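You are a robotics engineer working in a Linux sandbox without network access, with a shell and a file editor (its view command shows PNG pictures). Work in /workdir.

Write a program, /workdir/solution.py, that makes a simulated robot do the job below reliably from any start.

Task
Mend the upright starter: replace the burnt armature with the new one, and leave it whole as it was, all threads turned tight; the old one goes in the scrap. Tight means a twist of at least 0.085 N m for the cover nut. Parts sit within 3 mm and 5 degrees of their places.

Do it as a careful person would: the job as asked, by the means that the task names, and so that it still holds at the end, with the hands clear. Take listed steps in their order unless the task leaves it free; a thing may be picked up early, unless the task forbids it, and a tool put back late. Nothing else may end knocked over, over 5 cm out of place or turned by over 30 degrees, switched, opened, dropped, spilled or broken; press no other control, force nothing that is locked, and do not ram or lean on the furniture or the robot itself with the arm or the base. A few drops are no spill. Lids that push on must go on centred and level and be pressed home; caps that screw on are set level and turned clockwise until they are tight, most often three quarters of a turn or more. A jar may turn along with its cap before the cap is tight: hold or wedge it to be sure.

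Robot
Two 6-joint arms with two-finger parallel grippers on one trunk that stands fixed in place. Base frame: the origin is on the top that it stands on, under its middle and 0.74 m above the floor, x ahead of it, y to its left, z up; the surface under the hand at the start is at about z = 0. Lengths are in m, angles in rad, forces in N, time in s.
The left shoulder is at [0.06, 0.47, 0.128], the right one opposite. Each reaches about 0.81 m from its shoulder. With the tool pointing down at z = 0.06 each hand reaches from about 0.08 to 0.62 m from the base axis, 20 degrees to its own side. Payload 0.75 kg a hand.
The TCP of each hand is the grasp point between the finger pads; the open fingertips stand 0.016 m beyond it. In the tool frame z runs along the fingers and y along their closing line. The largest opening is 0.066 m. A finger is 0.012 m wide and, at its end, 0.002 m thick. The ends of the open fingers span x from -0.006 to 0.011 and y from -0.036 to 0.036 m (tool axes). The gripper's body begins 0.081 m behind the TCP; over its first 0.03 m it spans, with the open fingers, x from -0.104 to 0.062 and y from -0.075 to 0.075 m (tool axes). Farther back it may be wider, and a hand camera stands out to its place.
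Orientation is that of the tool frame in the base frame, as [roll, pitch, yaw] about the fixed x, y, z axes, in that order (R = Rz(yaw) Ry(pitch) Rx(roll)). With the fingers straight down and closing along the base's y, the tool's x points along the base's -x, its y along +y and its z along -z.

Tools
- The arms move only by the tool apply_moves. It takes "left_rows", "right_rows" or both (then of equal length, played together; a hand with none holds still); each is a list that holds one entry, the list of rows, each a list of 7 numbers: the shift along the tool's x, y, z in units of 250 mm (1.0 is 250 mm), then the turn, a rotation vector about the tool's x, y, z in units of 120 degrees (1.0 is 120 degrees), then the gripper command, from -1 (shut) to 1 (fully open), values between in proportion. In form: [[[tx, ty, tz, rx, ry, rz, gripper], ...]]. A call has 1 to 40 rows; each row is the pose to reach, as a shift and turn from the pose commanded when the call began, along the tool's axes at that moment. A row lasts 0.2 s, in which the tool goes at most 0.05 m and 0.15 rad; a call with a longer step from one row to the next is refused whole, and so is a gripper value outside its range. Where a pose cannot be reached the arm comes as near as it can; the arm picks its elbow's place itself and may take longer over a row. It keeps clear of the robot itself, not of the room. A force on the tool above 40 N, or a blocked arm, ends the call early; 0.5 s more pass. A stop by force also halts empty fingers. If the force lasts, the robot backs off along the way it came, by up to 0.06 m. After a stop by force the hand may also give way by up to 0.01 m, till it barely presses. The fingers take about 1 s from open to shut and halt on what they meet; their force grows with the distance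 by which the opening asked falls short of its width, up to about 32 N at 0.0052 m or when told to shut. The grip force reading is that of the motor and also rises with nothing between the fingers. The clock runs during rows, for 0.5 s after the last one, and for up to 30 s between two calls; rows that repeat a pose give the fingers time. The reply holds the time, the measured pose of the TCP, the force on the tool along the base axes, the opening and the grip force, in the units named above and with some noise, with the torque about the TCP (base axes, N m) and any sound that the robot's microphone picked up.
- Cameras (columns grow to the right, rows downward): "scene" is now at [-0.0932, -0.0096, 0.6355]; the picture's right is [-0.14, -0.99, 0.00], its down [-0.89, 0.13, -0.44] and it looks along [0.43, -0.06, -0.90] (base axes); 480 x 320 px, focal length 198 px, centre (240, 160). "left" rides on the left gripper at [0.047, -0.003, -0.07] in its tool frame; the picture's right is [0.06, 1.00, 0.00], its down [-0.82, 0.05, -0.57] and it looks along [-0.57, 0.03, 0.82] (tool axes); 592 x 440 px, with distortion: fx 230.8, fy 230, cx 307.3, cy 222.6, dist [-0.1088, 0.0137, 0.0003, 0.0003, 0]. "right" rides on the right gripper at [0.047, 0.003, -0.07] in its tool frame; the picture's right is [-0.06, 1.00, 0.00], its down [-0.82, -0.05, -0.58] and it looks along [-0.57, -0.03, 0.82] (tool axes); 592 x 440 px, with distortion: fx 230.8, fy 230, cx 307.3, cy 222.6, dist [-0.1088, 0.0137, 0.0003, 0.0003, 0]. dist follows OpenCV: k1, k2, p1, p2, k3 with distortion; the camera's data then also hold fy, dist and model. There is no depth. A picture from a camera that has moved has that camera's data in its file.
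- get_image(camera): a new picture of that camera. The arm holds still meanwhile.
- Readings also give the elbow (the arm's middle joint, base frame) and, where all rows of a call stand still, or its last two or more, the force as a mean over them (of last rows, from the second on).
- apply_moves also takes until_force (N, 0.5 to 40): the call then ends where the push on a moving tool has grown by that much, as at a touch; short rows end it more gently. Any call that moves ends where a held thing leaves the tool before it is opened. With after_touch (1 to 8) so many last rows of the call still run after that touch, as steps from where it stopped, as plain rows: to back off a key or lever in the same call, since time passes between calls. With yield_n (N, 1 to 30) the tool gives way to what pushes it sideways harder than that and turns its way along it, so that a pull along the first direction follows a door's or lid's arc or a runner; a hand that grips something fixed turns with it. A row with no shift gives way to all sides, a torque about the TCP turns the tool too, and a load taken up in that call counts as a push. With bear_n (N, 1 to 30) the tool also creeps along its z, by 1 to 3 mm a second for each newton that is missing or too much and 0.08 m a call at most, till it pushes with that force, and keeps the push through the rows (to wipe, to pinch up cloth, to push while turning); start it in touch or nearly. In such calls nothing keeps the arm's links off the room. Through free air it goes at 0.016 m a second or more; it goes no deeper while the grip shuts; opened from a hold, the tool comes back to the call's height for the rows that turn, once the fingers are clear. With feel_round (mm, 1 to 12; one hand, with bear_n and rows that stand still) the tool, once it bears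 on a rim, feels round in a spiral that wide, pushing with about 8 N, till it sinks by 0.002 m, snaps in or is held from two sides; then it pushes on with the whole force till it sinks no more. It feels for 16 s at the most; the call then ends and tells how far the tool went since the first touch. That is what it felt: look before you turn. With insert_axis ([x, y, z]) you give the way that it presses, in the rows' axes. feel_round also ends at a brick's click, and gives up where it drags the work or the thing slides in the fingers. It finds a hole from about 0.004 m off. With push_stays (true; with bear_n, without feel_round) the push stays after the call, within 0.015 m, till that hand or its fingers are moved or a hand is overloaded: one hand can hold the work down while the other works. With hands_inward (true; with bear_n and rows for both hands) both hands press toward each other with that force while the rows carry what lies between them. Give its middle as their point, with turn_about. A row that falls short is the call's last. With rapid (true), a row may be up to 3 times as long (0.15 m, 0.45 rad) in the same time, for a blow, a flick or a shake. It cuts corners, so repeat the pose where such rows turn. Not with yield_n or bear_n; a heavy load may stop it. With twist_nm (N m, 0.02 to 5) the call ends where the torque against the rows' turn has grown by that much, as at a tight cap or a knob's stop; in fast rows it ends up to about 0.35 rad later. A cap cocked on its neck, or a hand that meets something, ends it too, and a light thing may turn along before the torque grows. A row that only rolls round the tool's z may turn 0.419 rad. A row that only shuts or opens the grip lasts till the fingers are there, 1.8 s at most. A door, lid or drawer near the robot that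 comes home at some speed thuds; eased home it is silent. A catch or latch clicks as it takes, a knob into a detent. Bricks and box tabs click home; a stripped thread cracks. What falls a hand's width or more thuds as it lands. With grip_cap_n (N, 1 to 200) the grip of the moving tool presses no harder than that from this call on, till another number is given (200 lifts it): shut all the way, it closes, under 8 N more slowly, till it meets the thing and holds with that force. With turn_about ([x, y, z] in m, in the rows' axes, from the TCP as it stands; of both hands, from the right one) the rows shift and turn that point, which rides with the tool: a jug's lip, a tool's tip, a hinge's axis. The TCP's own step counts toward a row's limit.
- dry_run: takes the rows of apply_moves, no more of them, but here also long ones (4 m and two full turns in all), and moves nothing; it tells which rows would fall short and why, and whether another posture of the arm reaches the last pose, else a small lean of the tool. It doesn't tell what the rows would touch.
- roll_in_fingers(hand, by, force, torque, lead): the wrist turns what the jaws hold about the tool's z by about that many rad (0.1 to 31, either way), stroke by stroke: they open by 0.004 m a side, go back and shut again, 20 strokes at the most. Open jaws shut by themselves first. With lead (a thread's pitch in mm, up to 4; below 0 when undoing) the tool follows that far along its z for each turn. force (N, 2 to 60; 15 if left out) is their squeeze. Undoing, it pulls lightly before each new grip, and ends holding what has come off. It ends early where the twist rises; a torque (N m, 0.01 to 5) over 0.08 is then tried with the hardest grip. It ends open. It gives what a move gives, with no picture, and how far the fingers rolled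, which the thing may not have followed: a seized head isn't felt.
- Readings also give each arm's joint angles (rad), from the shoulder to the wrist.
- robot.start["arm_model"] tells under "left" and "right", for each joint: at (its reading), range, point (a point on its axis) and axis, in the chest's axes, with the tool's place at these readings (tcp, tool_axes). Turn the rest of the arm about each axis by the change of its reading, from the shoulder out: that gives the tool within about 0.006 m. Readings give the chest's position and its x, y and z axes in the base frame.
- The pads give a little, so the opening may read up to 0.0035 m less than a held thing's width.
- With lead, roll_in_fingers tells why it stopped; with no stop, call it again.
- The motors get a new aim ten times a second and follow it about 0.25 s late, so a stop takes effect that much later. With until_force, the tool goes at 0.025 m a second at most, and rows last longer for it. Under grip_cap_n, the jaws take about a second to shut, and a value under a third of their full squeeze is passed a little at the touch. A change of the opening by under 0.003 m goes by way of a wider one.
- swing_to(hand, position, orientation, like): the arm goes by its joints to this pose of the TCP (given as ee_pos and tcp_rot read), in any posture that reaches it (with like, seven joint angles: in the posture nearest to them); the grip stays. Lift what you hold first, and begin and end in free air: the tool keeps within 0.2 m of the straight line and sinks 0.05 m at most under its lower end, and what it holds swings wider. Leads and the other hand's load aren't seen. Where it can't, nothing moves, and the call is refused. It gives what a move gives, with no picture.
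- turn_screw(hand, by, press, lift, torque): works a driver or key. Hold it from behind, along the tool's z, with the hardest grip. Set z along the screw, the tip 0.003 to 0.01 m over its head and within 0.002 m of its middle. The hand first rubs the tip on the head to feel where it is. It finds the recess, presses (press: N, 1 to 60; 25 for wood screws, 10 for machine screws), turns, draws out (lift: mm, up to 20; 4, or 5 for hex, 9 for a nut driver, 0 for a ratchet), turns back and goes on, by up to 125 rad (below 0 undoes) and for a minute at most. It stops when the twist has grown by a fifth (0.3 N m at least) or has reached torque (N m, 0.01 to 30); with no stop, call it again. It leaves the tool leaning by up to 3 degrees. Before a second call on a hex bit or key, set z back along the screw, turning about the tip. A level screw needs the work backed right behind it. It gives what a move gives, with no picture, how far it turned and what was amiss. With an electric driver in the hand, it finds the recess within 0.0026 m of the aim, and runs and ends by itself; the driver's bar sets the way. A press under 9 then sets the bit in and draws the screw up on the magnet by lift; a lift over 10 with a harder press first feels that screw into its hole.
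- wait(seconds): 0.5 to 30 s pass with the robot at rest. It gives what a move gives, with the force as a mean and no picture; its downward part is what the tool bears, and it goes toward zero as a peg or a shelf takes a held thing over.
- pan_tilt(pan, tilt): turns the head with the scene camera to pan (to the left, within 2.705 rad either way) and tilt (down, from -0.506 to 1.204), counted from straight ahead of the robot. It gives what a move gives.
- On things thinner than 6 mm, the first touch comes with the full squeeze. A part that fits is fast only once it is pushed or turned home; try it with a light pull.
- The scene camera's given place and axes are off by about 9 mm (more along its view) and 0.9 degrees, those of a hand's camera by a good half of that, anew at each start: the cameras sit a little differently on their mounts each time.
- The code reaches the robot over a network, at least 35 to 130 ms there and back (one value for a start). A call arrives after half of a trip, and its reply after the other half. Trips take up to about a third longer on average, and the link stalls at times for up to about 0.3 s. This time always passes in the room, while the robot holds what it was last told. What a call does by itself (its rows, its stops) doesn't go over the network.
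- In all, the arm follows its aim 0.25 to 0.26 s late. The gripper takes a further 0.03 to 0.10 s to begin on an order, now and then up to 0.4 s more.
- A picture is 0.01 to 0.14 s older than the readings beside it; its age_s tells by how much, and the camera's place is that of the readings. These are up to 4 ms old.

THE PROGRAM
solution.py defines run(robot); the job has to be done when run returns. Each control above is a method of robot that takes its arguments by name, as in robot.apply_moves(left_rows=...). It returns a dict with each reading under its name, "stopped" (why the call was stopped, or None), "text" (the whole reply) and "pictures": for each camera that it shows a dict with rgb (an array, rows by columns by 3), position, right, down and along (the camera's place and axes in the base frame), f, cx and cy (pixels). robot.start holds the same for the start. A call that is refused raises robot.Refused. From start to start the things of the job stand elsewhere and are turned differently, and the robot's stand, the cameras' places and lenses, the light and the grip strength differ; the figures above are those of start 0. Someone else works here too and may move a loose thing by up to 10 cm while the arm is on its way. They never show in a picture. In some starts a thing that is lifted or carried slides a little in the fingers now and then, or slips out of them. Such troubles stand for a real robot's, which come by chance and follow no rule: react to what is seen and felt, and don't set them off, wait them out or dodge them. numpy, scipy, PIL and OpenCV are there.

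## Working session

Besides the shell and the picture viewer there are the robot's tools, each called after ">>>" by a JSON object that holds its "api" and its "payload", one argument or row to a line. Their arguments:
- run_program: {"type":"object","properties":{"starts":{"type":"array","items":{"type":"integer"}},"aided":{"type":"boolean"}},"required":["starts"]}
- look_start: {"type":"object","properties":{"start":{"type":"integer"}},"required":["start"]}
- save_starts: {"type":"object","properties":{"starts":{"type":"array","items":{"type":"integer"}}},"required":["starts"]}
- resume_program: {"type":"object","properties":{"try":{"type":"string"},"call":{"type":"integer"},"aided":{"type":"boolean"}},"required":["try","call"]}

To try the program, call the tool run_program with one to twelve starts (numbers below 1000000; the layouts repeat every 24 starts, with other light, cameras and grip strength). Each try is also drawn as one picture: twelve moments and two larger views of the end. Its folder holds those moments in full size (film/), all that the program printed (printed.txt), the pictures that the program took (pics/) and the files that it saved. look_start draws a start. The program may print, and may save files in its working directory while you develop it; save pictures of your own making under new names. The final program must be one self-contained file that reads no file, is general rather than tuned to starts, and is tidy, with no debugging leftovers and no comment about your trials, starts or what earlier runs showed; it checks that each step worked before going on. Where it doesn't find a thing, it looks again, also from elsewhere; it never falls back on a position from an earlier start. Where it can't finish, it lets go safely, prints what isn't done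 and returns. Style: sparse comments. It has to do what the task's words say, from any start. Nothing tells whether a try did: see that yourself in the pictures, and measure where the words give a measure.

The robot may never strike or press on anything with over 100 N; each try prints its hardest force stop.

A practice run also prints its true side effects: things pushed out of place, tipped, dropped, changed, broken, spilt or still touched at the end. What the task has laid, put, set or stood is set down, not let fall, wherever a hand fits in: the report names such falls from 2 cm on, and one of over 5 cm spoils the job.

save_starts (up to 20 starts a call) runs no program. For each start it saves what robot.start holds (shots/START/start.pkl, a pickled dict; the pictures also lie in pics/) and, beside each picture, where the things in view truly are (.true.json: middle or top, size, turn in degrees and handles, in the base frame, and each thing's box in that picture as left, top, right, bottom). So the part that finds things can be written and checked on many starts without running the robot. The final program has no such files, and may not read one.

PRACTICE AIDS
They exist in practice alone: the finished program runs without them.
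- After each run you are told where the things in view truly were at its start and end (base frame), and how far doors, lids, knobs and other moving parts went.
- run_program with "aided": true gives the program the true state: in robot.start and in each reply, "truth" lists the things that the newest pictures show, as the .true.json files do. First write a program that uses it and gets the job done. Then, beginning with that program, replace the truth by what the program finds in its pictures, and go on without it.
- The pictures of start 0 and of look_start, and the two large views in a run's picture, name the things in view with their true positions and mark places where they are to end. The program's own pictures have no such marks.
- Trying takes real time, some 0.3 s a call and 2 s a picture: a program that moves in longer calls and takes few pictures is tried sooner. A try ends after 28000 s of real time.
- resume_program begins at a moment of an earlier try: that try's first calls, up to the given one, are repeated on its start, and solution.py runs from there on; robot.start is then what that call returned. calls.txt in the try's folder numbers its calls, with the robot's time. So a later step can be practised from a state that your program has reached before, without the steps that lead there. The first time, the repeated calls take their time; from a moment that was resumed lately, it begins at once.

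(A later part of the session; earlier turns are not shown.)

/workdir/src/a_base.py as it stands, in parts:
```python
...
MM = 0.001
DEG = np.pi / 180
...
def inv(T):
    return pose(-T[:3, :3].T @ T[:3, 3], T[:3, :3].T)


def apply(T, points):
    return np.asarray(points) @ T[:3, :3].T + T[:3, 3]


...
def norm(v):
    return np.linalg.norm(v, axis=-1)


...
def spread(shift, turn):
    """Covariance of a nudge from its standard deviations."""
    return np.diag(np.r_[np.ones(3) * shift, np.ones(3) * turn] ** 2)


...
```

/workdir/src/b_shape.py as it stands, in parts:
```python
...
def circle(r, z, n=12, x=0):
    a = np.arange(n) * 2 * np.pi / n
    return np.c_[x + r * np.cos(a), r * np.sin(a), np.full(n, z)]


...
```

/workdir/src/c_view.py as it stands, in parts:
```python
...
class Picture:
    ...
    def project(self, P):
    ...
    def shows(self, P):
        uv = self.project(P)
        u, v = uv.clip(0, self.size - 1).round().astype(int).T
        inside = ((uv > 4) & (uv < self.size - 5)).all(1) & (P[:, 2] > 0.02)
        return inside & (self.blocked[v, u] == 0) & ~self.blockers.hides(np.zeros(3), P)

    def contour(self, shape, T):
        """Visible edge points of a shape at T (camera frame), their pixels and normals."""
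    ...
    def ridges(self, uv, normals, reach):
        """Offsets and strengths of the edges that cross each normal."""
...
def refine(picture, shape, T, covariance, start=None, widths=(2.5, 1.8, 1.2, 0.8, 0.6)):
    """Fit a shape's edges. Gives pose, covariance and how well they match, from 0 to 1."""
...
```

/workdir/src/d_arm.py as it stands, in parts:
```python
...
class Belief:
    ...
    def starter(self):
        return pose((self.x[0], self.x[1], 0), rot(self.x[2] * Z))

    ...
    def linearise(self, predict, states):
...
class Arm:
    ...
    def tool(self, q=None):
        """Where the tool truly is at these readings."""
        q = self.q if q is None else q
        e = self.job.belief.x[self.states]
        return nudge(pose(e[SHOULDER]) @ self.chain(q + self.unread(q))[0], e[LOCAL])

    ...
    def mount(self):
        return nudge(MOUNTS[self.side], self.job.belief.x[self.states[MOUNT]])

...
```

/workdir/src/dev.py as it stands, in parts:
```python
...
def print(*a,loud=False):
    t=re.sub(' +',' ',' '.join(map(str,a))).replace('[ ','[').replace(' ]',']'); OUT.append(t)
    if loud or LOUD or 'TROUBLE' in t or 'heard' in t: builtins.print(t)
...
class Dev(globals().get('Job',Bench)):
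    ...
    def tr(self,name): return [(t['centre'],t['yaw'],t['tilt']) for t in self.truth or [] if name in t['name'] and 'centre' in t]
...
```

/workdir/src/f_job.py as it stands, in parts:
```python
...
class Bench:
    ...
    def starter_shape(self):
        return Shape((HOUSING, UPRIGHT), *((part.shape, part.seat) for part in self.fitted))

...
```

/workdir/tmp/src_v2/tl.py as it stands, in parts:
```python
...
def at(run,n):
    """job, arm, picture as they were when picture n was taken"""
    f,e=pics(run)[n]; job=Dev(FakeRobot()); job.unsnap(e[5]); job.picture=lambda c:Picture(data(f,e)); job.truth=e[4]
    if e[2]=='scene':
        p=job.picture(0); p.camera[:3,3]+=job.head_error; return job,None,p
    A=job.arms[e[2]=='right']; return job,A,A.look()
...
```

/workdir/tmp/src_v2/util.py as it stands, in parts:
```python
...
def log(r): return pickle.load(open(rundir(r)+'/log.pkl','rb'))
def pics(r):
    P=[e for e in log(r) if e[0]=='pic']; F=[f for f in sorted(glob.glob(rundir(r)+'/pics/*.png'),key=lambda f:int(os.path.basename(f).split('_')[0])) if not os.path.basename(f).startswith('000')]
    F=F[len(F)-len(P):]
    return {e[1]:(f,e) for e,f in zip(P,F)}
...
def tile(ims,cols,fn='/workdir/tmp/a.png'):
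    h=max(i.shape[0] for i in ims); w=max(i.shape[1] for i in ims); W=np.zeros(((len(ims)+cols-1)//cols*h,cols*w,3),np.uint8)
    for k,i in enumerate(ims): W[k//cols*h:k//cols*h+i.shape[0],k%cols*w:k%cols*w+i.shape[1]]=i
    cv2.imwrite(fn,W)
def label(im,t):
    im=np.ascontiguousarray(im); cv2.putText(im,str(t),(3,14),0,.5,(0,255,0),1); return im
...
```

```bash
cd /workdir/runs; awk '$1>=281 && $1<310' 021_start22/out.txt | cut -c1-190; cd ../src; python util.py 021_start6 2 1 - 223 430; cp ../tmp/a.png ../tmp/b.png; python util.py 020_start6 2 1 - 238; python - <<'E'
from util import *
L=log('021_start22')
for e in L:
    if e[0]=='call' and 279<=e[1]<=285: print(e[1],e[2],len(e[3].get('left_rows',[[]])[0]),e[4]['left_ee_pos'],e[4]['left_tcp_rot'],e[4]['left_joint angles'],e[4]['left_ft_force'],e[4]['left_opening'])
s=[e for e in L if e[0]=='mark' and e[2]=='install 1'][0][3]
print([None if t['pose'] is None else t['pose'][:3,3].round(3) for t in s['things']])
E
```

```text
281 learn 0.67 m 1 [0.15 -0.24 -0.3] [0.02 -0.01 -0.]
281 seated new armature 0.72 m 0 [0.17 -0.36 0.64] [-0.11 -0.05 0.]
281 MARK install 1 t 606.1
282 STOPPED stopped in row 6 (left hand): the force on the tool passed its limit at 45 N (the readings are from after the 
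283 TROUBLE the left arm was stopped in row 6 (left hand): the force on the tool passed its limit at 45 N (the readings are from after the stop)
287 spot brush plate 0.55 m 0 [0.17 -0.15 -0.13] [-0.09 -0.08 0.08] 0.82 1.00
287 spot brush plate 0.55 m 0 [0.18 -0.17 -0.16] [-0.26 -0.33 0.1] 0.82 1.00
288 round brush plate l z 25.4 err [0.5 0.4 -0.1] [0.1 -0. -0.2] F [2.9, -0.5, -2.6] Tz -0.04 op 0.0566
289 pinched l z 25.5 F [2.2, -3.8, 0.5] Tz 0.06 op 0.0413
290 lifted l z 39.9 err [-0.1 -0.4 0.9] [-0.2 -0.1 -0.1] F [0.4, 0.2, -0.3] Tz -0.15 op 0.0413
291 held brush plate 0.56 m 0 [-0.49 -0. -0.23] [-0.54 -0.51 -0.05]
293 held brush plate 0.57 m 0 [0.04 0.03 0.04] [0.25 0.03 -0.11]
293 learn 0.22 m 2 [-0.32 0.49 0.05] [-0.02 0.05 -0.12]
293 learn 0.21 m 9 [-0.43 -1.51 -1.07] [0.16 -0.11 0.05]
293 learn 0.65 m 9 [-6.12 -5.56 -3.85] [0.04 -3.59 5.43]
295 held brush plate 0.57 m 0 [-0. 0.01 -0.] [0.08 -0.05 -0.02]
295 learn 0.57 m 4 [-0.15 0.04 0.] [0.19 0.02 0.]
303 aimed l z 159.7 err [-0.5 -0.4 -0.3] [-0.2 0.2 0.1] F [2.5, -4.5, 1.4] Tz 0.0 op 0.0413
304 lower l z 155.3 err [-0.4 0.2 -0.2] [-0.1 0. 0.] F [1.6, -0.5, 4.7] Tz -0.01 op 0.0413
305 lower l z 150.7 err [-0.2 0.4 -0.6] [-0. 0. 0.] F [0.2, -0.9, 4.9] Tz 0.01 op 0.0413
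306 lower l z 146.9 err [-0.1 0.1 -0.3] [-0. 0. 0.] F [0.4, -1.5, 4.2] Tz 0.01 op 0.0413
307 lower l z 142.2 err [0.3 0.2 -0.8] [-0. 0. 0.] F [-0.1, -0.8, 3.3] Tz 0.05 op 0.0413
308 lower l z 138.4 err [0.2 0.4 -0.5] [-0.1 -0. 0.] F [1.4, -0.9, 3.5] Tz -0.01 op 0.0413
309 lower l z 135.4 err [0.2 0.5 0.7] [-0.2 -0. 0.1] F [1.0, -1.1, 3.3] Tz 0.01 op 0.0413
279 apply_moves 2 [0.198, 0.1183, 0.1316] [3.135, -0.225, 1.953] [1.201, 0.253, 0.0, 1.58, -0.005, 1.536, 0.01] [-0.2, 1.6, 0.3] 0.0285
280 apply_moves 9 [0.1974, 0.119, 0.1646] [3.134, -0.229, 1.953] [1.201, 0.229, 0.0, 1.501, -0.003, 1.641, 0.01] [-0.1, -0.6, -0.1] 0.0285
282 apply_moves 20 [0.2379, 0.1652, 0.1479] [-3.084, -0.051, 1.515] [1.031, 0.061, 0.0, 1.768, 0.019, 1.388, -0.597] [-3.6, 7.0, -1.6] 0.0523
283 swing_to 0 [0.2065, 0.1418, 0.168] [-3.08, 0.017, 1.443] [1.117, 0.031, 0.0, 1.737, 0.061, 1.393, -0.593] [-13.0, -10.5, 24.7] 0.0507
284 swing_to 0 [0.201, 0.1412, 0.1672] [-3.068, 0.021, 1.433] [1.126, 0.028, 0.0, 1.744, 0.073, 1.395, -0.599] [-3.0, 2.6, -1.6] 0.0523
285 apply_moves 11 [0.2005, 0.1408, 0.2016] [-3.068, 0.023, 1.431] [1.126, 0.012, 0.0, 1.648, 0.073, 1.504, -0.592] [2.4, -6.0, 3.3] 0.0566
[array([ 0.298, -0.377,  0.021]), array([0.301, 0.26 , 0.004]), array([0.14 , 0.239, 0.   ]), array([0.362, 0.097, 0.   ]), array([ 0.059,  0.096, -0.001]), None, array([ 0.247, -0.078,  0.   ]), array([ 0.285, -0.326, -0.003]), array([0.453, 0.015, 0.   ])]
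```

View /workdir/tmp/b.png

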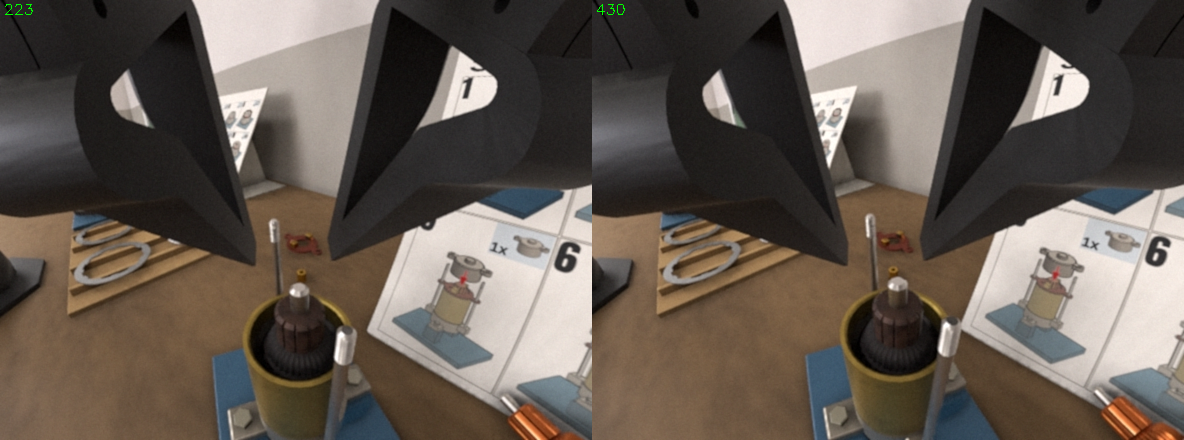

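```bash
cd /workdir/src; cat > t30.py <<'E'
from tl import *
ims=[]
for run,n in (('021_start6',223),('020_start6',238),('021_start23',297)):
    job,A,pic=at(run,n); sh=job.starter_shape()
    T0,H=job.belief.linearise(lambda:inv(A.tool()@A.mount())@job.belief.starter(),[0,1,2,*A.states])
    prior=H@job.belief.P@H.T+spread(.2*MM,.08*DEG)
    T,_,share=refine(pic,sh,T0,prior)
    P,uv,nn=pic.contour(sh,T); off,st=pic.ridges(uv,nn,3); g=(st.clip(0,1)*np.exp(-.5*(off/.6)**2)).max(1)
    s=3; im=cv2.resize(pic.rgb,None,fx=s,fy=s,interpolation=cv2.INTER_CUBIC); im=(255*(im/255)**.7).astype(np.uint8)
    for (u,v),k in zip(uv,g): cv2.circle(im,(int((u+.5)*s),int((v+.5)*s)),2,(0,255,0) if k>.4 else (255,0,0),-1)
    ims.append(label(im[::-1,::-1,::-1][560:,600:1300],'%s %.2f n=%d'%(run,share,len(P))))
    print(job.tr('can'),job.tr('housing'),job.tr('armature'))
tile(ims,3)
E
python t30.py
```

```text
[([0.347, 0.059, 0.086], -113.0, 0)] [([0.348, 0.058, 0.079], -113.0, 0)] [([0.436, -0.093, 0.018], 154.0, 90), ([0.348, 0.058, 0.085], -113.0, 0), ([0.238, -0.171, 0.02], -81.0, 0)]
[([0.348, 0.058, 0.086], -113.0, 0)] [([0.348, 0.058, 0.079], -113.0, 0)] [([0.436, -0.093, 0.018], 154.0, 90), ([0.348, 0.058, 0.085], -113.0, 0), ([0.238, -0.171, 0.02], -81.0, 0)]
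[([0.268, 0.114, 0.086], -108.0, 0)] [([0.269, 0.114, 0.079], -108.0, 0)] [([0.269, 0.115, 0.085], 177.0, 0), ([0.33, -0.064, 0.02], -93.0, 0)]
```

View /workdir/tmp/a.png

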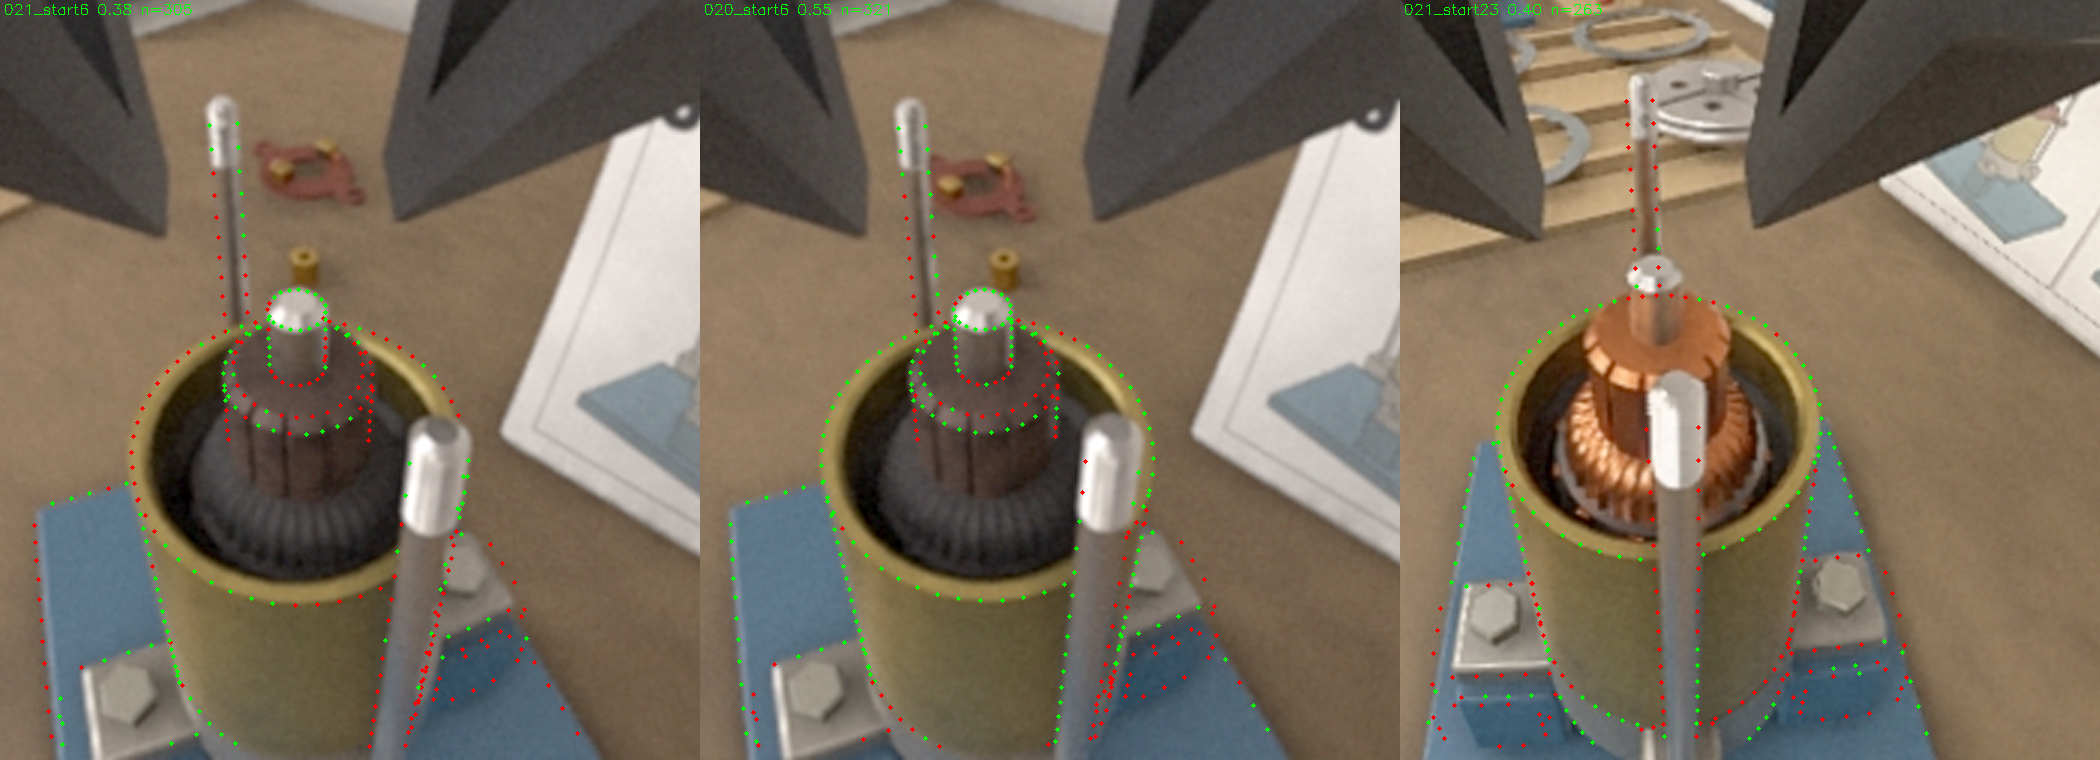

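```bash
cd /workdir/runs; awk '$1>=345 && $1<380' 021_start19/out.txt | cut -c1-150 | grep -v " lower "; echo; awk '$1>=290 && $1<=390' 021_start21/out.txt | cut -c1-120 | grep -v "held\|learn" | head -60; for d in 021*; do echo $d $(grep -c "short" $d/out.txt) $(grep "short" $d/out.txt | awk '{print $3}' | tr '\n' ' '); done
```

```text
346 learn 0.58 m 1 [-0.1 0.16 0.03] [-0.09 -0.09 -0.02]
346 seated brush plate 0.65 m 0 [-0.24 -0.44 -0.17] [-0.14 -0.13 0.05]
346 MARK install 2 t 684.0
348 spot end cover 0.66 m 0 [-1.64 -0.6 0.18] [-0.04 -0.11 -0.21] 0.75 1.00
348 spot end cover 0.66 m 0 [-1.62 -0.6 0.18] [-0.06 -0.15 -0.23] 0.75 1.00
352 round end cover l z 20.2 err [-0.4 0.2 0.1] [-0.1 0.4 -0.1] F [-2.2, 4.5, -0.1] Tz -0.07 op 0.0659
353 pinched l z 20.4 F [-4.4, 4.8, -0.4] Tz -0.02 op 0.0511
354 lifted l z 30.9 err [0.5 -0.2 -4.2] [0.4 0.4 0.1] F [0.3, -1.8, -1.9] Tz 0.0 op 0.0511
355 held end cover 0.60 m 0 [0.38 -0.09 -0.03] [-0.16 0.25 0.01]
356 STOPPED stopped in row 10 (left hand): the held thing left the tool; the commanded pose is now the measured one
357 TROUBLE the left arm was stopped in row 10 (left hand): the held thing left the tool
362 learn 0.67 m 2 [-0.75 -0.1 -0.24] [0.1 -0.08 -0.01]
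362 spot end cover 0.44 m 40 [2.07 -0.65 -24.84] [-1. -5.73 0.04] 0.47 0.99
362 spot end cover 0.38 m 57 [-0.06 1.56 -30.24] [1.92 -2.14 0.62] 0.29 1.00
362 spot end cover 0.35 m 41 [0.01 9.92 -23.95] [10.99 -4.68 1.66] -0.38 0.98
362 spot end cover 0.35 m 55 [0.34 12.04 -27.53] [12.54 -5.9 2.01] -0.37 0.97
364 search end cover 0.76 m 4 [80.91 -36.68 0.51] [0.16 -0.37 -108.89]
366 spot end cover 0.64 m 1 [-0.18 0.1 -0.43] [0.23 0.19 -0.19] 0.74 1.00
366 spot end cover 0.64 m 0 [-0.25 0.15 -0.44] [0.35 0.33 -0.18] 0.74 1.00
368 spot end cover 0.67 m 0 [0.07 0.13 0.14] [0.05 0.12 0.12] 0.79 1.00
368 spot end cover 0.67 m 0 [0.03 0.15 0.15] [0.09 0.21 0.13] 0.79 1.00
370 round end cover l z 21.2 err [0.2 -0.1 1.] [-0.1 -0.1 0.1] F [-1.0, 1.4, -0.9] Tz 0.06 op 0.0659
371 pinched l z 21.4 F [-1.0, -0.1, 0.2] Tz 0.02 op 0.0511
372 lifted l z 33.4 err [0. -0.5 -1.8] [0.1 0.2 -0.2] F [1.5, -3.0, -1.7] Tz 0.04 op 0.0511
373 held end cover 0.63 m 0 [0.32 -0.09 1.04] [0.16 0.04 0.17]
375 held end cover 0.60 m 0 [-0.01 -0.04 -0.02] [0.1 -0.01 0.01]
375 learn 0.62 m 1 [-0.31 0.13 -0.22] [0.05 -0.01 -0.05]
377 held end cover 0.64 m 0 [0.01 -0. 0.04] [0. 0. -0.01]
377 learn 0.61 m 1 [0.23 0.07 0.01] [0.05 0.01 -0.03]

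290 lower r z 64.0 err [1. 0. 0.4] [0.1 -0.4 -0.] F [2.5, 1.7, -0.3] Tz 0.05 op 0.0209
291 lower r z 61.1 err [1.1 0.4 1.8] [0.3 -0.5 0.] F [2.3, 2.5, 1.0] Tz 0.02 op 0.0209
292 lower r z 57.5 err [0.2 1.1 2.5] [0.4 -0.2 0.2] F [-0.9, -1.2, -0.2] Tz -0.06 op 0.0209
293 lower r z 56.9 err [0.1 1.5 6.1] [0.6 -0.1 0.1] F [3.7, 3.7, 4.9] Tz 0.06 op 0.0209
294 short 29.0 r z 57.0 F [3.7, 3.7, 4.9] Tz 0.06 op 0.0209
304 aimed r z 61.9 err [-0.1 0.3 0.9] [0.1 -0.1 0.] F [0.0, 0.3, -3.6] Tz -0.06 op 0.0209
305 lower r z 59.7 err [0.8 0.6 1.9] [0.2 -0.4 0.1] F [1.1, 1.9, 1.7] Tz -0.01 op 0.0209
306 lower r z 58.1 err [0.2 1.6 4.3] [0.5 -0.1 0.1] F [3.0, 3.0, 3.6] Tz 0.07 op 0.0209
307 lower r z 56.6 err [-0.3 2.7 6.8] [1. -0. 0.1] F [4.0, 5.0, 5.5] Tz 0.12 op 0.0209
308 lower r z 56.6 err [-0. 3.4 10.8] [1.4 -0. -0.] F [5.2, 5.6, 8.8] Tz 0.1 op 0.0209
309 short 28.8 r z 56.8 F [5.2, 5.6, 8.8] Tz 0.1 op 0.0209
319 aimed r z 60.5 err [-0.8 -0.3 -0.3] [-0.3 0.3 0.2] F [-3.8, -4.6, -5.8] Tz -0.05 op 0.0209
320 lower r z 59.5 err [-0.3 1.3 3.1] [0.3 0.1 0.3] F [1.1, 0.9, 1.4] Tz 0.05 op 0.0209
321 lower r z 58.8 err [1.2 3.4 6.2] [1.3 -0.1 -0.4] F [6.0, 7.9, 5.4] Tz 0.12 op 0.0209
322 short 30.2 r z 58.2 F [6.0, 7.9, 5.4] Tz 0.12 op 0.0209
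328 aimed r z 62.0 err [-0.2 -0. -0.2] [-0.1 -0. 0.] F [-0.1, 0.5, -4.3] Tz -0.07 op 0.0209
329 lower r z 61.7 err [0.1 0.8 3.8] [0.4 -0.3 0.2] F [-2.8, -3.8, -1.1] Tz 0.05 op 0.0209
330 short 33.2 r z 61.2 F [-2.8, -3.8, -1.1] Tz 0.05 op 0.0209
340 aimed r z 65.4 err [0.5 -0.5 0.3] [-0.2 -0.1 -0.1] F [-2.6, -3.2, -5.8] Tz -0.02 op 0.0209
341 lower r z 65.9 err [0.4 0.9 4.5] [0.4 -0.3 0.2] F [1.4, 2.0, 0.4] Tz 0.05 op 0.0209
342 lower r z 60.8 err [-0.5 0.9 3.5] [0.4 -0.1 0.2] F [2.5, 1.8, 1.2] Tz 0.08 op 0.0209
343 lower r z 57.4 err [0.7 1.4 4.2] [0.6 -0.3 0.1] F [3.9, 3.2, 3.5] Tz 0.14 op 0.0209
344 lower r z 57.2 err [1.4 2.2 8.] [1.3 -0.2 -0.2] F [5.4, 4.1, 5.2] Tz 0.2 op 0.0209
345 short 29.3 r z 57.3 F [5.4, 4.1, 5.2] Tz 0.2 op 0.0209
355 aimed r z 61.9 err [-0. 0.3 0.5] [0.1 -0.1 -0.] F [3.5, 6.6, -3.1] Tz 0.06 op 0.0209
356 lower r z 58.6 err [-0. 0.2 0.9] [0.2 0.2 -0.3] F [3.0, 1.9, 2.6] Tz 0.07 op 0.0209
357 lower r z 58.5 err [0.2 1.2 4.8] [0.6 0. -0.2] F [2.1, 1.8, 4.1] Tz 0.12 op 0.0209
358 short 30.0 r z 58.0 F [2.1, 1.8, 4.1] Tz 0.12 op 0.0209
367 aimed r z 62.0 err [0.1 0.1 -0.] [0.1 0.1 -0.2] F [-4.3, -3.7, -5.4] Tz -0.11 op 0.0209
368 lower r z 60.4 err [0.5 0.7 2.6] [0.3 -0. -0.3] F [0.8, -0.6, 1.2] Tz 0.12 op 0.0209
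369 lower r z 60.4 err [0.9 1.6 6.6] [0.7 -0.1 -0.3] F [1.7, 2.6, 4.6] Tz 0.04 op 0.0209
370 short 32.1 r z 60.1 F [1.7, 2.6, 4.6] Tz 0.04 op 0.0209
372 aimed r z 63.5 err [-0.1 0.8 -0.4] [-0.6 0.1 0.1] F [-0.1, -0.1, -5.0] Tz 0.16 op 0.0209
373 lower r z 60.5 err [1.1 0.9 1.3] [0.2 -0.1 -0.2] F [0.6, 0.1, 1.5] Tz -0.05 op 0.0209
374 lower r z 57.0 err [0.5 1.3 2.2] [0.5 0.1 -0.3] F [-2.0, -1.1, 1.5] Tz 0.07 op 0.0209
375 lower r z 54.9 err [-0.6 2.4 4.5] [0.8 0.4 -0.3] F [4.4, 3.7, 5.4] Tz 0.17 op 0.0209
376 lower r z 54.4 err [0.1 3.1 8.3] [1.2 0.5 -0.6] F [4.0, 4.9, 7.5] Tz 0.24 op 0.0209
377 short 26.9 r z 54.9 F [4.0, 4.9, 7.5] Tz 0.24 op 0.0209
382 aimed r z 59.2 err [-0.1 0.3 0.3] [-0. -0.1 -0.1] F [-0.7, -2.1, -4.4] Tz -0.14 op 0.0209
383 lower r z 59.5 err [1.2 1. 4.5] [0.4 -0.5 -0.] F [2.5, 0.5, 3.4] Tz 0.18 op 0.0209
384 lower r z 59.4 err [1.5 2.2 8.7] [1. -0.4 -0.2] F [5.1, 3.8, 6.7] Tz 0.19 op 0.0209
385 lower r z 59.2 err [2.1 3. 12.6] [1.6 -0.2 -0.5] F [2.0, 1.2, 7.7] Tz 0.19 op 0.0209
386 short 31.0 r z 59.0 F [2.0, 1.2, 7.7] Tz 0.19 op 0.0209
386 TROUBLE the new armature doesn't go home
021_start0 0
021_start10 6 -0.1 0.6 1.2 -0.4 4.6 -2.3
021_start16 6 0.6 0.3 -0.1 -0.3 5.1 -1.9
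021_start18 12 53.1 30.9 37.1 41.1 0.3 45.1 0.2 -0.1 4.3 4.3 -2.0 -2.1
021_start19 12 32.5 32.7 32.6 32.8 0.1 0.2 -0.4 5.0 5.3 6.3 -1.3 -1.8
021_start2 0
021_start20 7 21.3 8.6 6.6 0.2 0.4 0.4 -1.1
021_start21 21 39.4 29.0 28.8 30.2 33.2 29.3 30.0 32.1 26.9 31.0 70.9 63.6 46.5 2.6 0.3 -0.4 5.7 5.3 5.6 4.6 -1.9
021_start22 4 0.1 -0.2 0.0 -0.9
021_start23 5 -0.8 -0.1 -0.2 -1.2 -2.9
021_start5 0
021_start6 7 0.6 -1.0 8.8 -0.0 4.7 -2.7 -1.9
```

```bash
cd /workdir/src; python - <<'E'
from tl import *
for run in ('021_start0','021_start2','021_start5'):
  for n,(f,e) in pics(run).items():
    if e[2]=='scene' or 0 in e[5]['fitted'] or 5 in e[5]['fitted']: continue
    job,A,p=at(run,n); S=job.belief.starter(); c=apply(inv(S),p.camera[:3,3])
    if norm(c[:2])<0.045 and not A.held: print(run,n,c*1e3)
E
```

```text
021_start0 283 [-25.03 15.2 192.76]
021_start0 413 [-24.51 14.86 193.63]
021_start0 605 [-24.98 15.56 193.85]
```

```bash
cd /workdir/src; python - <<'E'
from tl import *
ims=[]
for run in ('021_start0','021_start2','021_start5'):
  L=[]
  for n,(f,e) in pics(run).items():
    if e[2]=='scene' or 0 in e[5]['fitted'] or 5 in e[5]['fitted']: continue
    job,A,p=at(run,n); S=job.belief.starter(); c=apply(inv(S),p.camera[:3,3])
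    P=apply(inv(p.camera)@S,np.array([[0,0,.114]]))
    if p.shows(P)[0]: L.append((norm(c[:2])/(c[2]-.114),n,p,P,c))
  L.sort(key=first)
  for a,n,p,P,c in L[:2]:
    u,v=p.project(P)[0]; r=0.04/norm(P[0])*230
    im=cv2.getRectSubPix(p.rgb,(int(2*r),int(2*r)),(u,v)); im=cv2.resize(im,(500,500),interpolation=cv2.INTER_CUBIC); im=(255*(im/255)**.5).astype(np.uint8)
    ims.append(label(im[::-1,::-1,::-1],'%s %d %s'%(run,n,(c*1e3).round())))
tile(ims,3)
E
```

```text
(no output)
```

View /workdir/tmp/a.png

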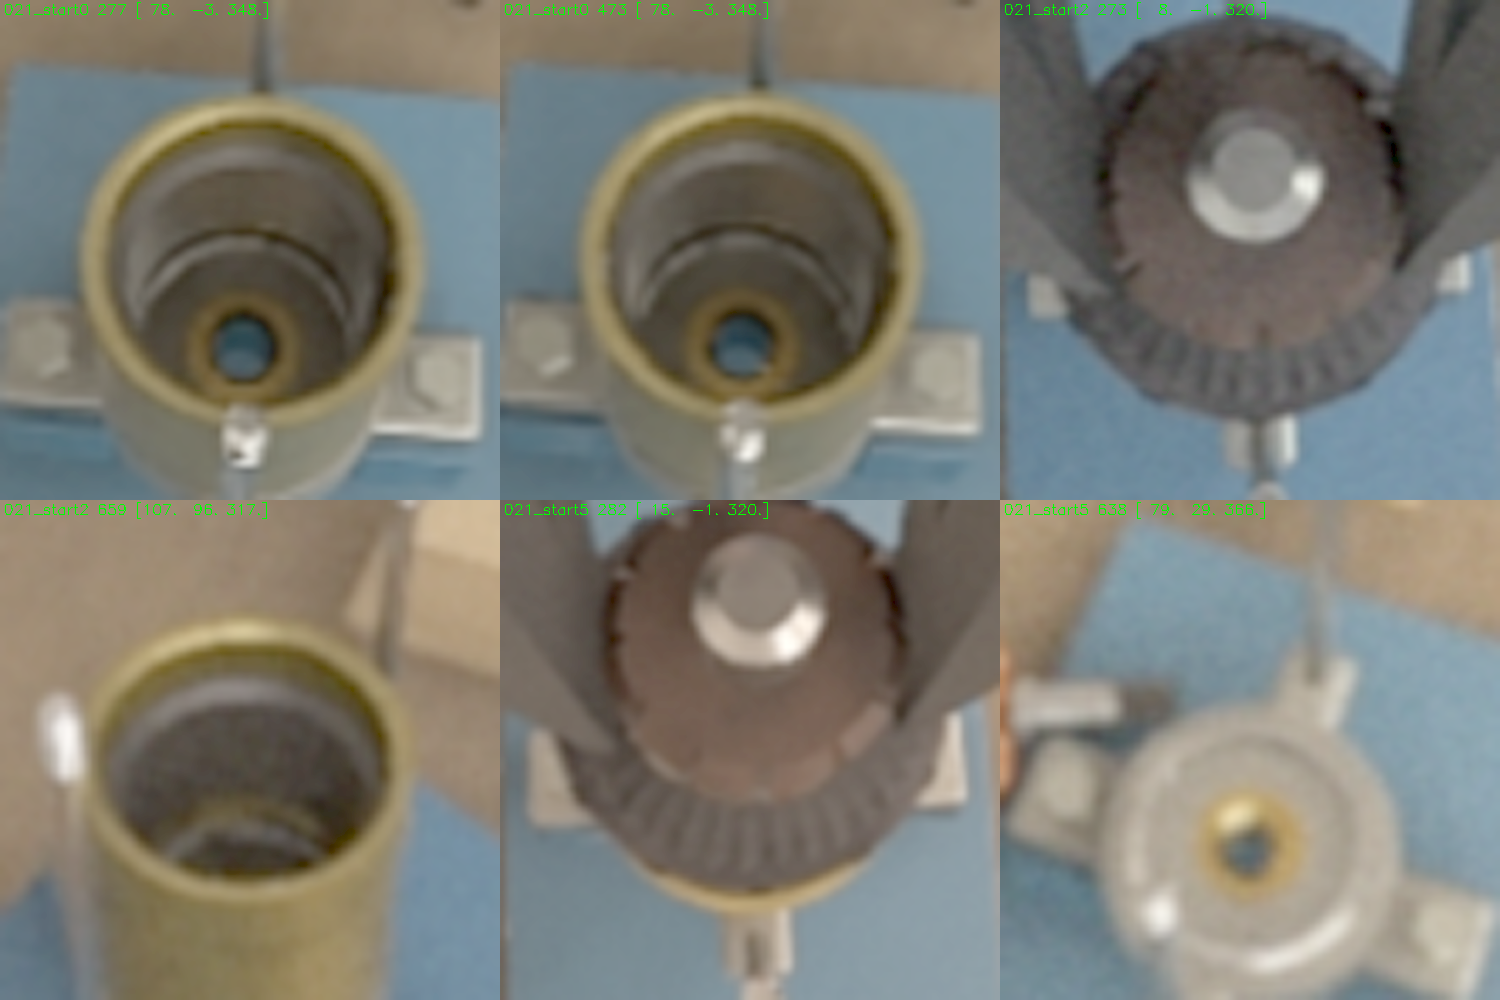

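```bash
cd /workdir/src; python - <<'E'
from tl import *
from builtins import print
for run,a,b in (('021_start21',275,390),('021_start19',240,310)):
  print(run)
  for n,(f,e) in pics(run).items():
    if not a<=n<=b or e[2]=='scene': continue
    job,A,p=at(run,n)
    if A.held is not job.new: continue
    W=A.tool()@A.hold; S=job.belief.starter(); t=job.tr('new arm'); h=job.tr('housing'); c=job.tr('starter can')
    if t and h: print(n,'bel mid',(apply(W,[0,0,.057])-S[:3,3])*1e3,'axis',W[:2,2]/DEG,'| true mid',(np.array(t[0][0])-[*h[0][0][:2],0])*1e3,'tilt',t[0][2],'can',(np.array(c[0][0])-h[0][0])[:2]*1e3, 'close dir',A.tool()[:2,1])
E
```

```text
021_start21
278 bel mid [ -0.09   1.39 124.3 ] axis [-0.04 -0.66] | true mid [  1.   1. 125.] tilt 1 can [0. 0.] close dir [1.   0.01]
280 bel mid [ -0.14  -0.02 130.64] axis [-0.11 -0.24] | true mid [  0.   0. 132.] tilt 0 can [0. 0.] close dir [1.   0.01]
294 bel mid [ -0.01   2.19 113.92] axis [-0.34 -0.62] | true mid [  0.   1. 115.] tilt 1 can [0. 0.] close dir [1.   0.02]
296 bel mid [ -0.86   1.27 117.03] axis [0.04 0.01] | true mid [ -1.   1. 118.] tilt 0 can [0. 0.] close dir [1.   0.02]
309 bel mid [  1.93   4.89 113.56] axis [-0.13 -1.51] | true mid [  1.   2. 114.] tilt 2 can [0. 0.] close dir [1.   0.01]
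311 bel mid [ -0.32  -0.07 116.98] axis [-0.12 -0.05] | true mid [ -1.  -1. 117.] tilt 1 can [0. 0.] close dir [1.   0.02]
322 bel mid [ -1.62   3.84 115.76] axis [ 0.16 -0.95] | true mid [ -2.   2. 116.] tilt 1 can [0. 0.] close dir [1.   0.01]
324 bel mid [  0.45   2.18 118.11] axis [ 0.16 -0.06] | true mid [  0.   2. 119.] tilt 1 can [0. 0.] close dir [1.   0.02]
330 bel mid [  0.12   2.95 118.67] axis [-0.32 -0.29] | true mid [  0.   2. 119.] tilt 0 can [0. 0.] close dir [1.   0.02]
332 bel mid [  0.74  -0.53 122.91] axis [ 0.09 -0.32] | true mid [  1.  -1. 124.] tilt 0 can [0. 0.] close dir [1.   0.01]
345 bel mid [  2.17   0.56 114.23] axis [-0.29 -1.08] | true mid [  2.  -1. 115.] tilt 0 can [0. 0.] close dir [1.   0.01]
347 bel mid [  3.31   2.78 120.59] axis [-0.12 -0.35] | true mid [  3.   2. 121.] tilt 0 can [0. 0.] close dir [1.   0.02]
358 bel mid [  3.04   4.74 115.54] axis [-0.07 -0.67] | true mid [  3.   4. 117.] tilt 0 can [1. 1.] close dir [1.   0.01]
360 bel mid [ -2.74  -2.36 119.65] axis [ 0.05 -0.29] | true mid [ -3.  -3. 121.] tilt 0 can [0. 1.] close dir [1.   0.02]
370 bel mid [ -1.73  -0.5  117.35] axis [-0.06 -0.8 ] | true mid [ -2.  -1. 119.] tilt 1 can [-1. -1.] close dir [1.   0.01]
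372 bel mid [  2.26  -2.8  121.16] axis [0.04 0.2 ] | true mid [  3.  -3. 123.] tilt 0 can [-1. -1.] close dir [1.   0.02]
377 bel mid [  2.5    1.6  111.41] axis [ 0.58 -0.62] | true mid [  2.   0. 114.] tilt 1 can [-1. -1.] close dir [1.   0.01]
379 bel mid [ -2.23   3.89 117.23] axis [-0.08 -0.37] | true mid [ -3.   3. 119.] tilt 1 can [-1. -1.] close dir [1.   0.02]
386 bel mid [ -0.51   7.25 116.19] axis [-0.28 -1.6 ] | true mid [ -1.   6. 118.] tilt 1 can [0. 1.] close dir [1.   0.01]
390 bel mid [  0.84   4.69 181.31] axis [-0.86 -0.32] | true mid [  0.   4. 183.] tilt 1 can [0. 1.] close dir [1.   0.01]
021_start19
259 bel mid [  0.92  -1.58 117.1 ] axis [-0.03  0.98] | true mid [  1.  -3. 117.] tilt 2 can [0. 0.] close dir [ 0.98 -0.21]
261 bel mid [  0.34   0.77 120.96] axis [ 0.08 -0.37] | true mid [  0.   0. 121.] tilt 1 can [0. 0.] close dir [ 0.98 -0.22]
265 bel mid [  0.11  -1.77 117.64] axis [-0.25  0.64] | true mid [  0.  -3. 117.] tilt 2 can [0. 0.] close dir [ 0.98 -0.21]
267 bel mid [ -0.04   0.76 121.83] axis [-0.02 -0.17] | true mid [  0.   0. 121.] tilt 1 can [0. 0.] close dir [ 0.98 -0.21]
278 bel mid [  2.68  -2.26 117.85] axis [-0.04  0.67] | true mid [  2.  -3. 117.] tilt 1 can [0. 0.] close dir [ 0.98 -0.21]
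280 bel mid [ -2.43  -0.65 121.15] axis [-0.04 -0.13] | true mid [ -3.  -2. 121.] tilt 1 can [0. 0.] close dir [ 0.98 -0.21]
284 bel mid [ -1.45  -2.44 117.8 ] axis [-0.25  0.49] | true mid [ -2.  -3. 117.] tilt 1 can [0. 0.] close dir [ 0.98 -0.22]
286 bel mid [  0.5    0.59 120.2 ] axis [-0.06  0.11] | true mid [  0.   0. 119.] tilt 1 can [0. 0.] close dir [ 0.98 -0.22]
304 bel mid [ 0.37  0.57 86.01] axis [-0.1   0.32] | true mid [ 0.  0. 85.] tilt 0 can [0. 0.] close dir [ 0.98 -0.21]
```

```bash
cd /workdir/runs; awk '$1>=305 && $1<350' 021_start5/out.txt | cut -c1-150 | grep -v " lower " | head -50; cd ../src; python - <<'E'
from tl import *
from builtins import print
for run,a,b in (('021_start5',305,350),('021_start2',396,420)):
  for n,(f,e) in pics(run).items():
    if a<=n<=b:
        t=lambda s:[(x['centre'],x['tilt']) for x in e[4] if s in x['name']]
        print(n,e[2],t('new arm'),t('starter can'))
E
python util.py 021_start5 4 0.8 - 314 316 318 320 $(python -c "
from util import *
print(*[n for n in pics('021_start5') if 320<n<346][:4])")
```

```text
307 lifted r z 16.1 err [-0.2 -0.1 0.6] [0. 0.2 -0.] F [0.0, 2.4, -5.0] Tz -0.04 op 0.0207
308 held new armature 0.66 m 6 [-7.37 0.46 -6.72] [-0.23 -4.78 0.12]
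309 INJECT (5, 'in') 1.0 [196.46 -0.32 126.75]
311 TROUBLE injected
318 learn 0.54 m 2 [-0.7 -0.12 -0.32] [-0.05 -0.03 -0.01]
318 spot new armature 0.48 m 8 [-7.8 -0.11 4.54] [-12.08 -1.25 -0.63] -0.86 0.98
318 spot new armature 0.42 m 9 [-4.61 1.85 5.76] [-12.14 -3.5 -0.55] -0.84 0.98
318 spot new armature 0.40 m 11 [-6.57 0.79 8.5] [-13.89 -2.94 -0.43] -0.81 0.97
318 spot new armature 0.38 m 12 [5.24 9.85 -0.52] [-9.34 -9.16 -1.57] -0.45 0.97
318 spot new armature 0.42 m 12 [-6.39 1.7 2.81] [-14.62 -3.51 -0.68] -0.76 0.97
320 search new armature 0.71 m 3 [29.59 -40.09 19.27] [-20.58 88.35 20.56]
322 spot new armature 0.31 m 3 [-1.67 1.75 3.18] [0.07 -0.18 -2.45] -0.29 0.00
322 spot new armature 0.35 m 8 [9.57 3.99 -8.44] [11.77 -9.87 -5.38] -0.33 0.24
324 search new armature 0.70 m 4 [28.06 53.88 31.18] [59.44 74.99 -59.5]
326 spot new armature 0.32 m 15 [12.92 1.1 0.19] [0.15 -0.02 -18.7] -0.05 -0.00
326 spot new armature 0.31 m 12 [-2.8 14.71 24.27] [16.29 6.47 -2.07] 0.07 -0.30
328 search new armature 0.39 m 7 [-95.05 124.86 19.68] [99.28 43.28 -99.56]
330 spot new armature 0.18 m 9 [-0.62 -11.53 -5.02] [0.11 -0.13 -3.71] 0.04 -0.00
330 spot new armature 0.26 m 4 [-5.66 -5.5 5.35] [7.97 -7.55 4.75] 0.11 -0.19
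333 search new armature 0.62 m 5 [46.89 -40.1 29.31] [-78.88 62.57 78.83]
336 spot new armature 0.17 m 6 [-2.4 -11.15 2.78] [0.13 0. -6.89] -0.68 0.00
336 spot new armature 0.19 m 10 [-16.5 -10.06 -15.4] [21.36 1.37 -8.2] -0.73 0.36
339 search new armature 0.49 m 3 [-23.99 17.49 26.2] [16.91 88.89 -16.89]
342 spot new armature 0.45 m 5 [-1.54 -12.77 -3.01] [0.01 0.09 6.94] 0.29 -0.00
342 spot new armature 0.50 m 4 [-0.76 -14.68 -5.89] [0.23 -0.82 7.23] 0.28 0.01
344 spot leaflet 0.59 m 8 [7.24 10.42 -2.78] [0.34 0.63 0.71] 0.34 1.00
344 spot block 0.00 m 0 [0. -0. 0.] [-0. -0. -0.] 0.98 1.00
344 spot new armature 0.50 m 4 [2.69 -16.93 -0.59] [-0.01 -0.12 3.63] 0.39 -0.00
344 spot new armature 0.48 m 2 [1.27 -14.29 -1.41] [3.98 -2.46 3.63] 0.39 0.02
344 TROUBLE no hand can move the new armature
349 spot block 0.83 m 0 [0.81 2.71 0.06] [-0.06 0.06 1.45] 0.66 1.00
349 spot leaflet 0.53 m 13 [-0.2 -2.79 -0.47] [-0.1 1.43 1.1] 0.28 1.00
349 spot new armature 0.23 m 1 [2.41 -4.9 -0.35] [-0.01 -0.04 5.18] 0.23 0.00
349 spot new armature 0.27 m 5 [0.38 -5.16 16.57] [3.31 5.63 1.54] 0.31 -0.11
308 right [([0.039, -0.138, 0.07], 35)] [([0.2, 0.008, 0.086], 0)]
318 left [([0.279, -0.002, 0.024], 90)] [([0.299, 0.007, 0.025], 90)]
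320 left [([0.279, -0.002, 0.024], 90)] [([0.299, 0.007, 0.025], 90)]
322 left [([0.279, -0.002, 0.024], 90)] [([0.299, 0.007, 0.025], 90)]
324 left [([0.279, -0.002, 0.024], 90)] [([0.299, 0.007, 0.025], 90)]
326 left [([0.279, -0.002, 0.024], 90)] [([0.299, 0.007, 0.025], 90)]
328 left [([0.279, -0.002, 0.024], 90)] [([0.299, 0.007, 0.025], 90)]
330 left [([0.279, -0.002, 0.024], 90)] [([0.299, 0.007, 0.025], 90)]
333 right [([0.279, -0.002, 0.024], 90)] [([0.299, 0.007, 0.025], 90)]
336 left [([0.279, -0.002, 0.024], 90)] [([0.299, 0.007, 0.025], 90)]
339 right [([0.279, -0.002, 0.024], 90)] [([0.299, 0.007, 0.025], 90)]
342 left [([0.279, -0.002, 0.024], 90)] [([0.299, 0.007, 0.025], 90)]
344 left [([0.279, -0.002, 0.024], 90)] [([0.299, 0.007, 0.025], 90)]
349 right [([0.279, -0.002, 0.024], 90)] [([0.299, 0.007, 0.025], 90)]
397 right [([0.49, -0.277, 0.066], 27)] [([0.313, 0.009, 0.086], 0)]
405 right [([-1.325, -0.487, -0.722], 90)] [([0.313, 0.009, 0.086], 0)]
407 right [([-1.325, -0.487, -0.722], 90)] [([0.313, 0.009, 0.086], 0)]
410 left [([-1.325, -0.487, -0.722], 90)] [([0.313, 0.009, 0.086], 0)]
413 right [([-1.325, -0.487, -0.722], 90)] [([0.313, 0.009, 0.086], 0)]
416 left [([-1.325, -0.487, -0.722], 90)] [([0.313, 0.009, 0.086], 0)]
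419 right [([-1.325, -0.487, -0.722], 90)] [([0.313, 0.009, 0.086], 0)]Traceback (most recent call last):
  File "/workdir/src/util.py", line 21, in <module>
    f,e=P[int(n)]; im=cv2.imread(f)
        ~^^^^^^^^
KeyError: 314
```

```bash
cd /workdir/src; python - <<'E'
from util import *
for e in log('021_start5'):
    if e[0]=='call' and 308<=e[1]<=318: print(e[1],e[2],len(e[3].get('right_rows',[[]])[0]),e[4]['t'],e[4]['right_ee_pos'],e[4]['right_tcp_rot'],e[4]['right_ft_force'],e[4]['right_opening'],[l for l in e[4]['text'].split('\n') if 'heard' in l])
for e in log('021_start2'):
    if e[0]=='call' and 396<=e[1]<=403: print(e[1],e[2],len(e[3].get('right_rows',[[]])[0]),e[4]['t'],e[4]['right_ee_pos'],e[4]['right_opening'],[l for l in e[4]['text'].split('\n') if 'heard' in l])
E
cat /workdir/runs/021_start5/calls.txt | sed -n 308,320p | cut -c1-200
```

```text
309 apply_moves 22 651.1 [0.2015, -0.0136, 0.2264] [3.128, -0.417, 0.768] [0.8, 0.0, -4.1] 0.0207 []
310 apply_moves 4 652.5 [0.2045, -0.0041, 0.2305] [3.128, -0.448, 0.782] [-3.0, -9.4, -3.7] 0.0328 []
311 apply_moves 2 653.9 [0.2048, -0.0037, 0.2307] [3.125, -0.448, 0.792] [-2.2, -7.0, -2.1] 0.0 []
312 swing_to 0 654.6 [0.2056, -0.0037, 0.2312] [3.124, -0.452, 0.793] [0.2, 0.8, -2.8] 0.0 []
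313 apply_moves 2 655.6 [0.2056, -0.0037, 0.2315] [3.124, -0.453, 0.792] [0.9, 0.1, -3.5] 0.0 []
314 apply_moves 11 658.4 [0.2036, -0.0052, 0.2642] [3.125, -0.441, 0.789] [-0.8, -2.4, -1.5] 0.0 []
315 apply_moves 18 662.9 [0.3579, -0.2415, 0.3265] [-2.876, -0.028, -1.218] [6.3, 5.4, 5.3] 0.0 []
316 apply_moves 21 667.6 [0.3206, -0.443, 0.3704] [3.138, 0.135, -3.037] [-1.5, -1.3, -0.9] 0.0 []
317 apply_moves 0 672.7 [0.321, -0.4428, 0.3704] [3.138, 0.135, -3.037] [-1.6, -1.8, -2.4] 0.0 []
396 apply_moves 6 843.5 [0.4766, -0.2749, 0.1124] 0.0208 []
398 apply_moves 23 851.9 [0.3724, -0.1275, 0.2606] 0.0208 []
399 apply_moves 4 853.3 [0.3606, -0.0797, 0.2556] 0.0327 ['heard: thud']
400 apply_moves 2 854.7 [0.36, -0.0792, 0.2557] 0.0 []
401 swing_to 0 855.5 [0.3604, -0.0782, 0.2561] 0.0 ['heard: thud, thud']
402 apply_moves 2 856.4 [0.3604, -0.0782, 0.2564] 0.0 []
403 apply_moves 11 859.2 [0.3608, -0.0781, 0.2901] 0.0 []
308 644.8 s get_image
309 651.1 s apply_moves
310 652.5 s apply_moves
311 653.9 s apply_moves
312 654.6 s swing_to
313 655.6 s apply_moves
314 658.4 s apply_moves
315 662.9 s apply_moves
316 667.6 s apply_moves
317 672.7 s apply_moves
318 672.7 s get_image
319 676.3 s apply_moves
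320 676.3 s get_image
```

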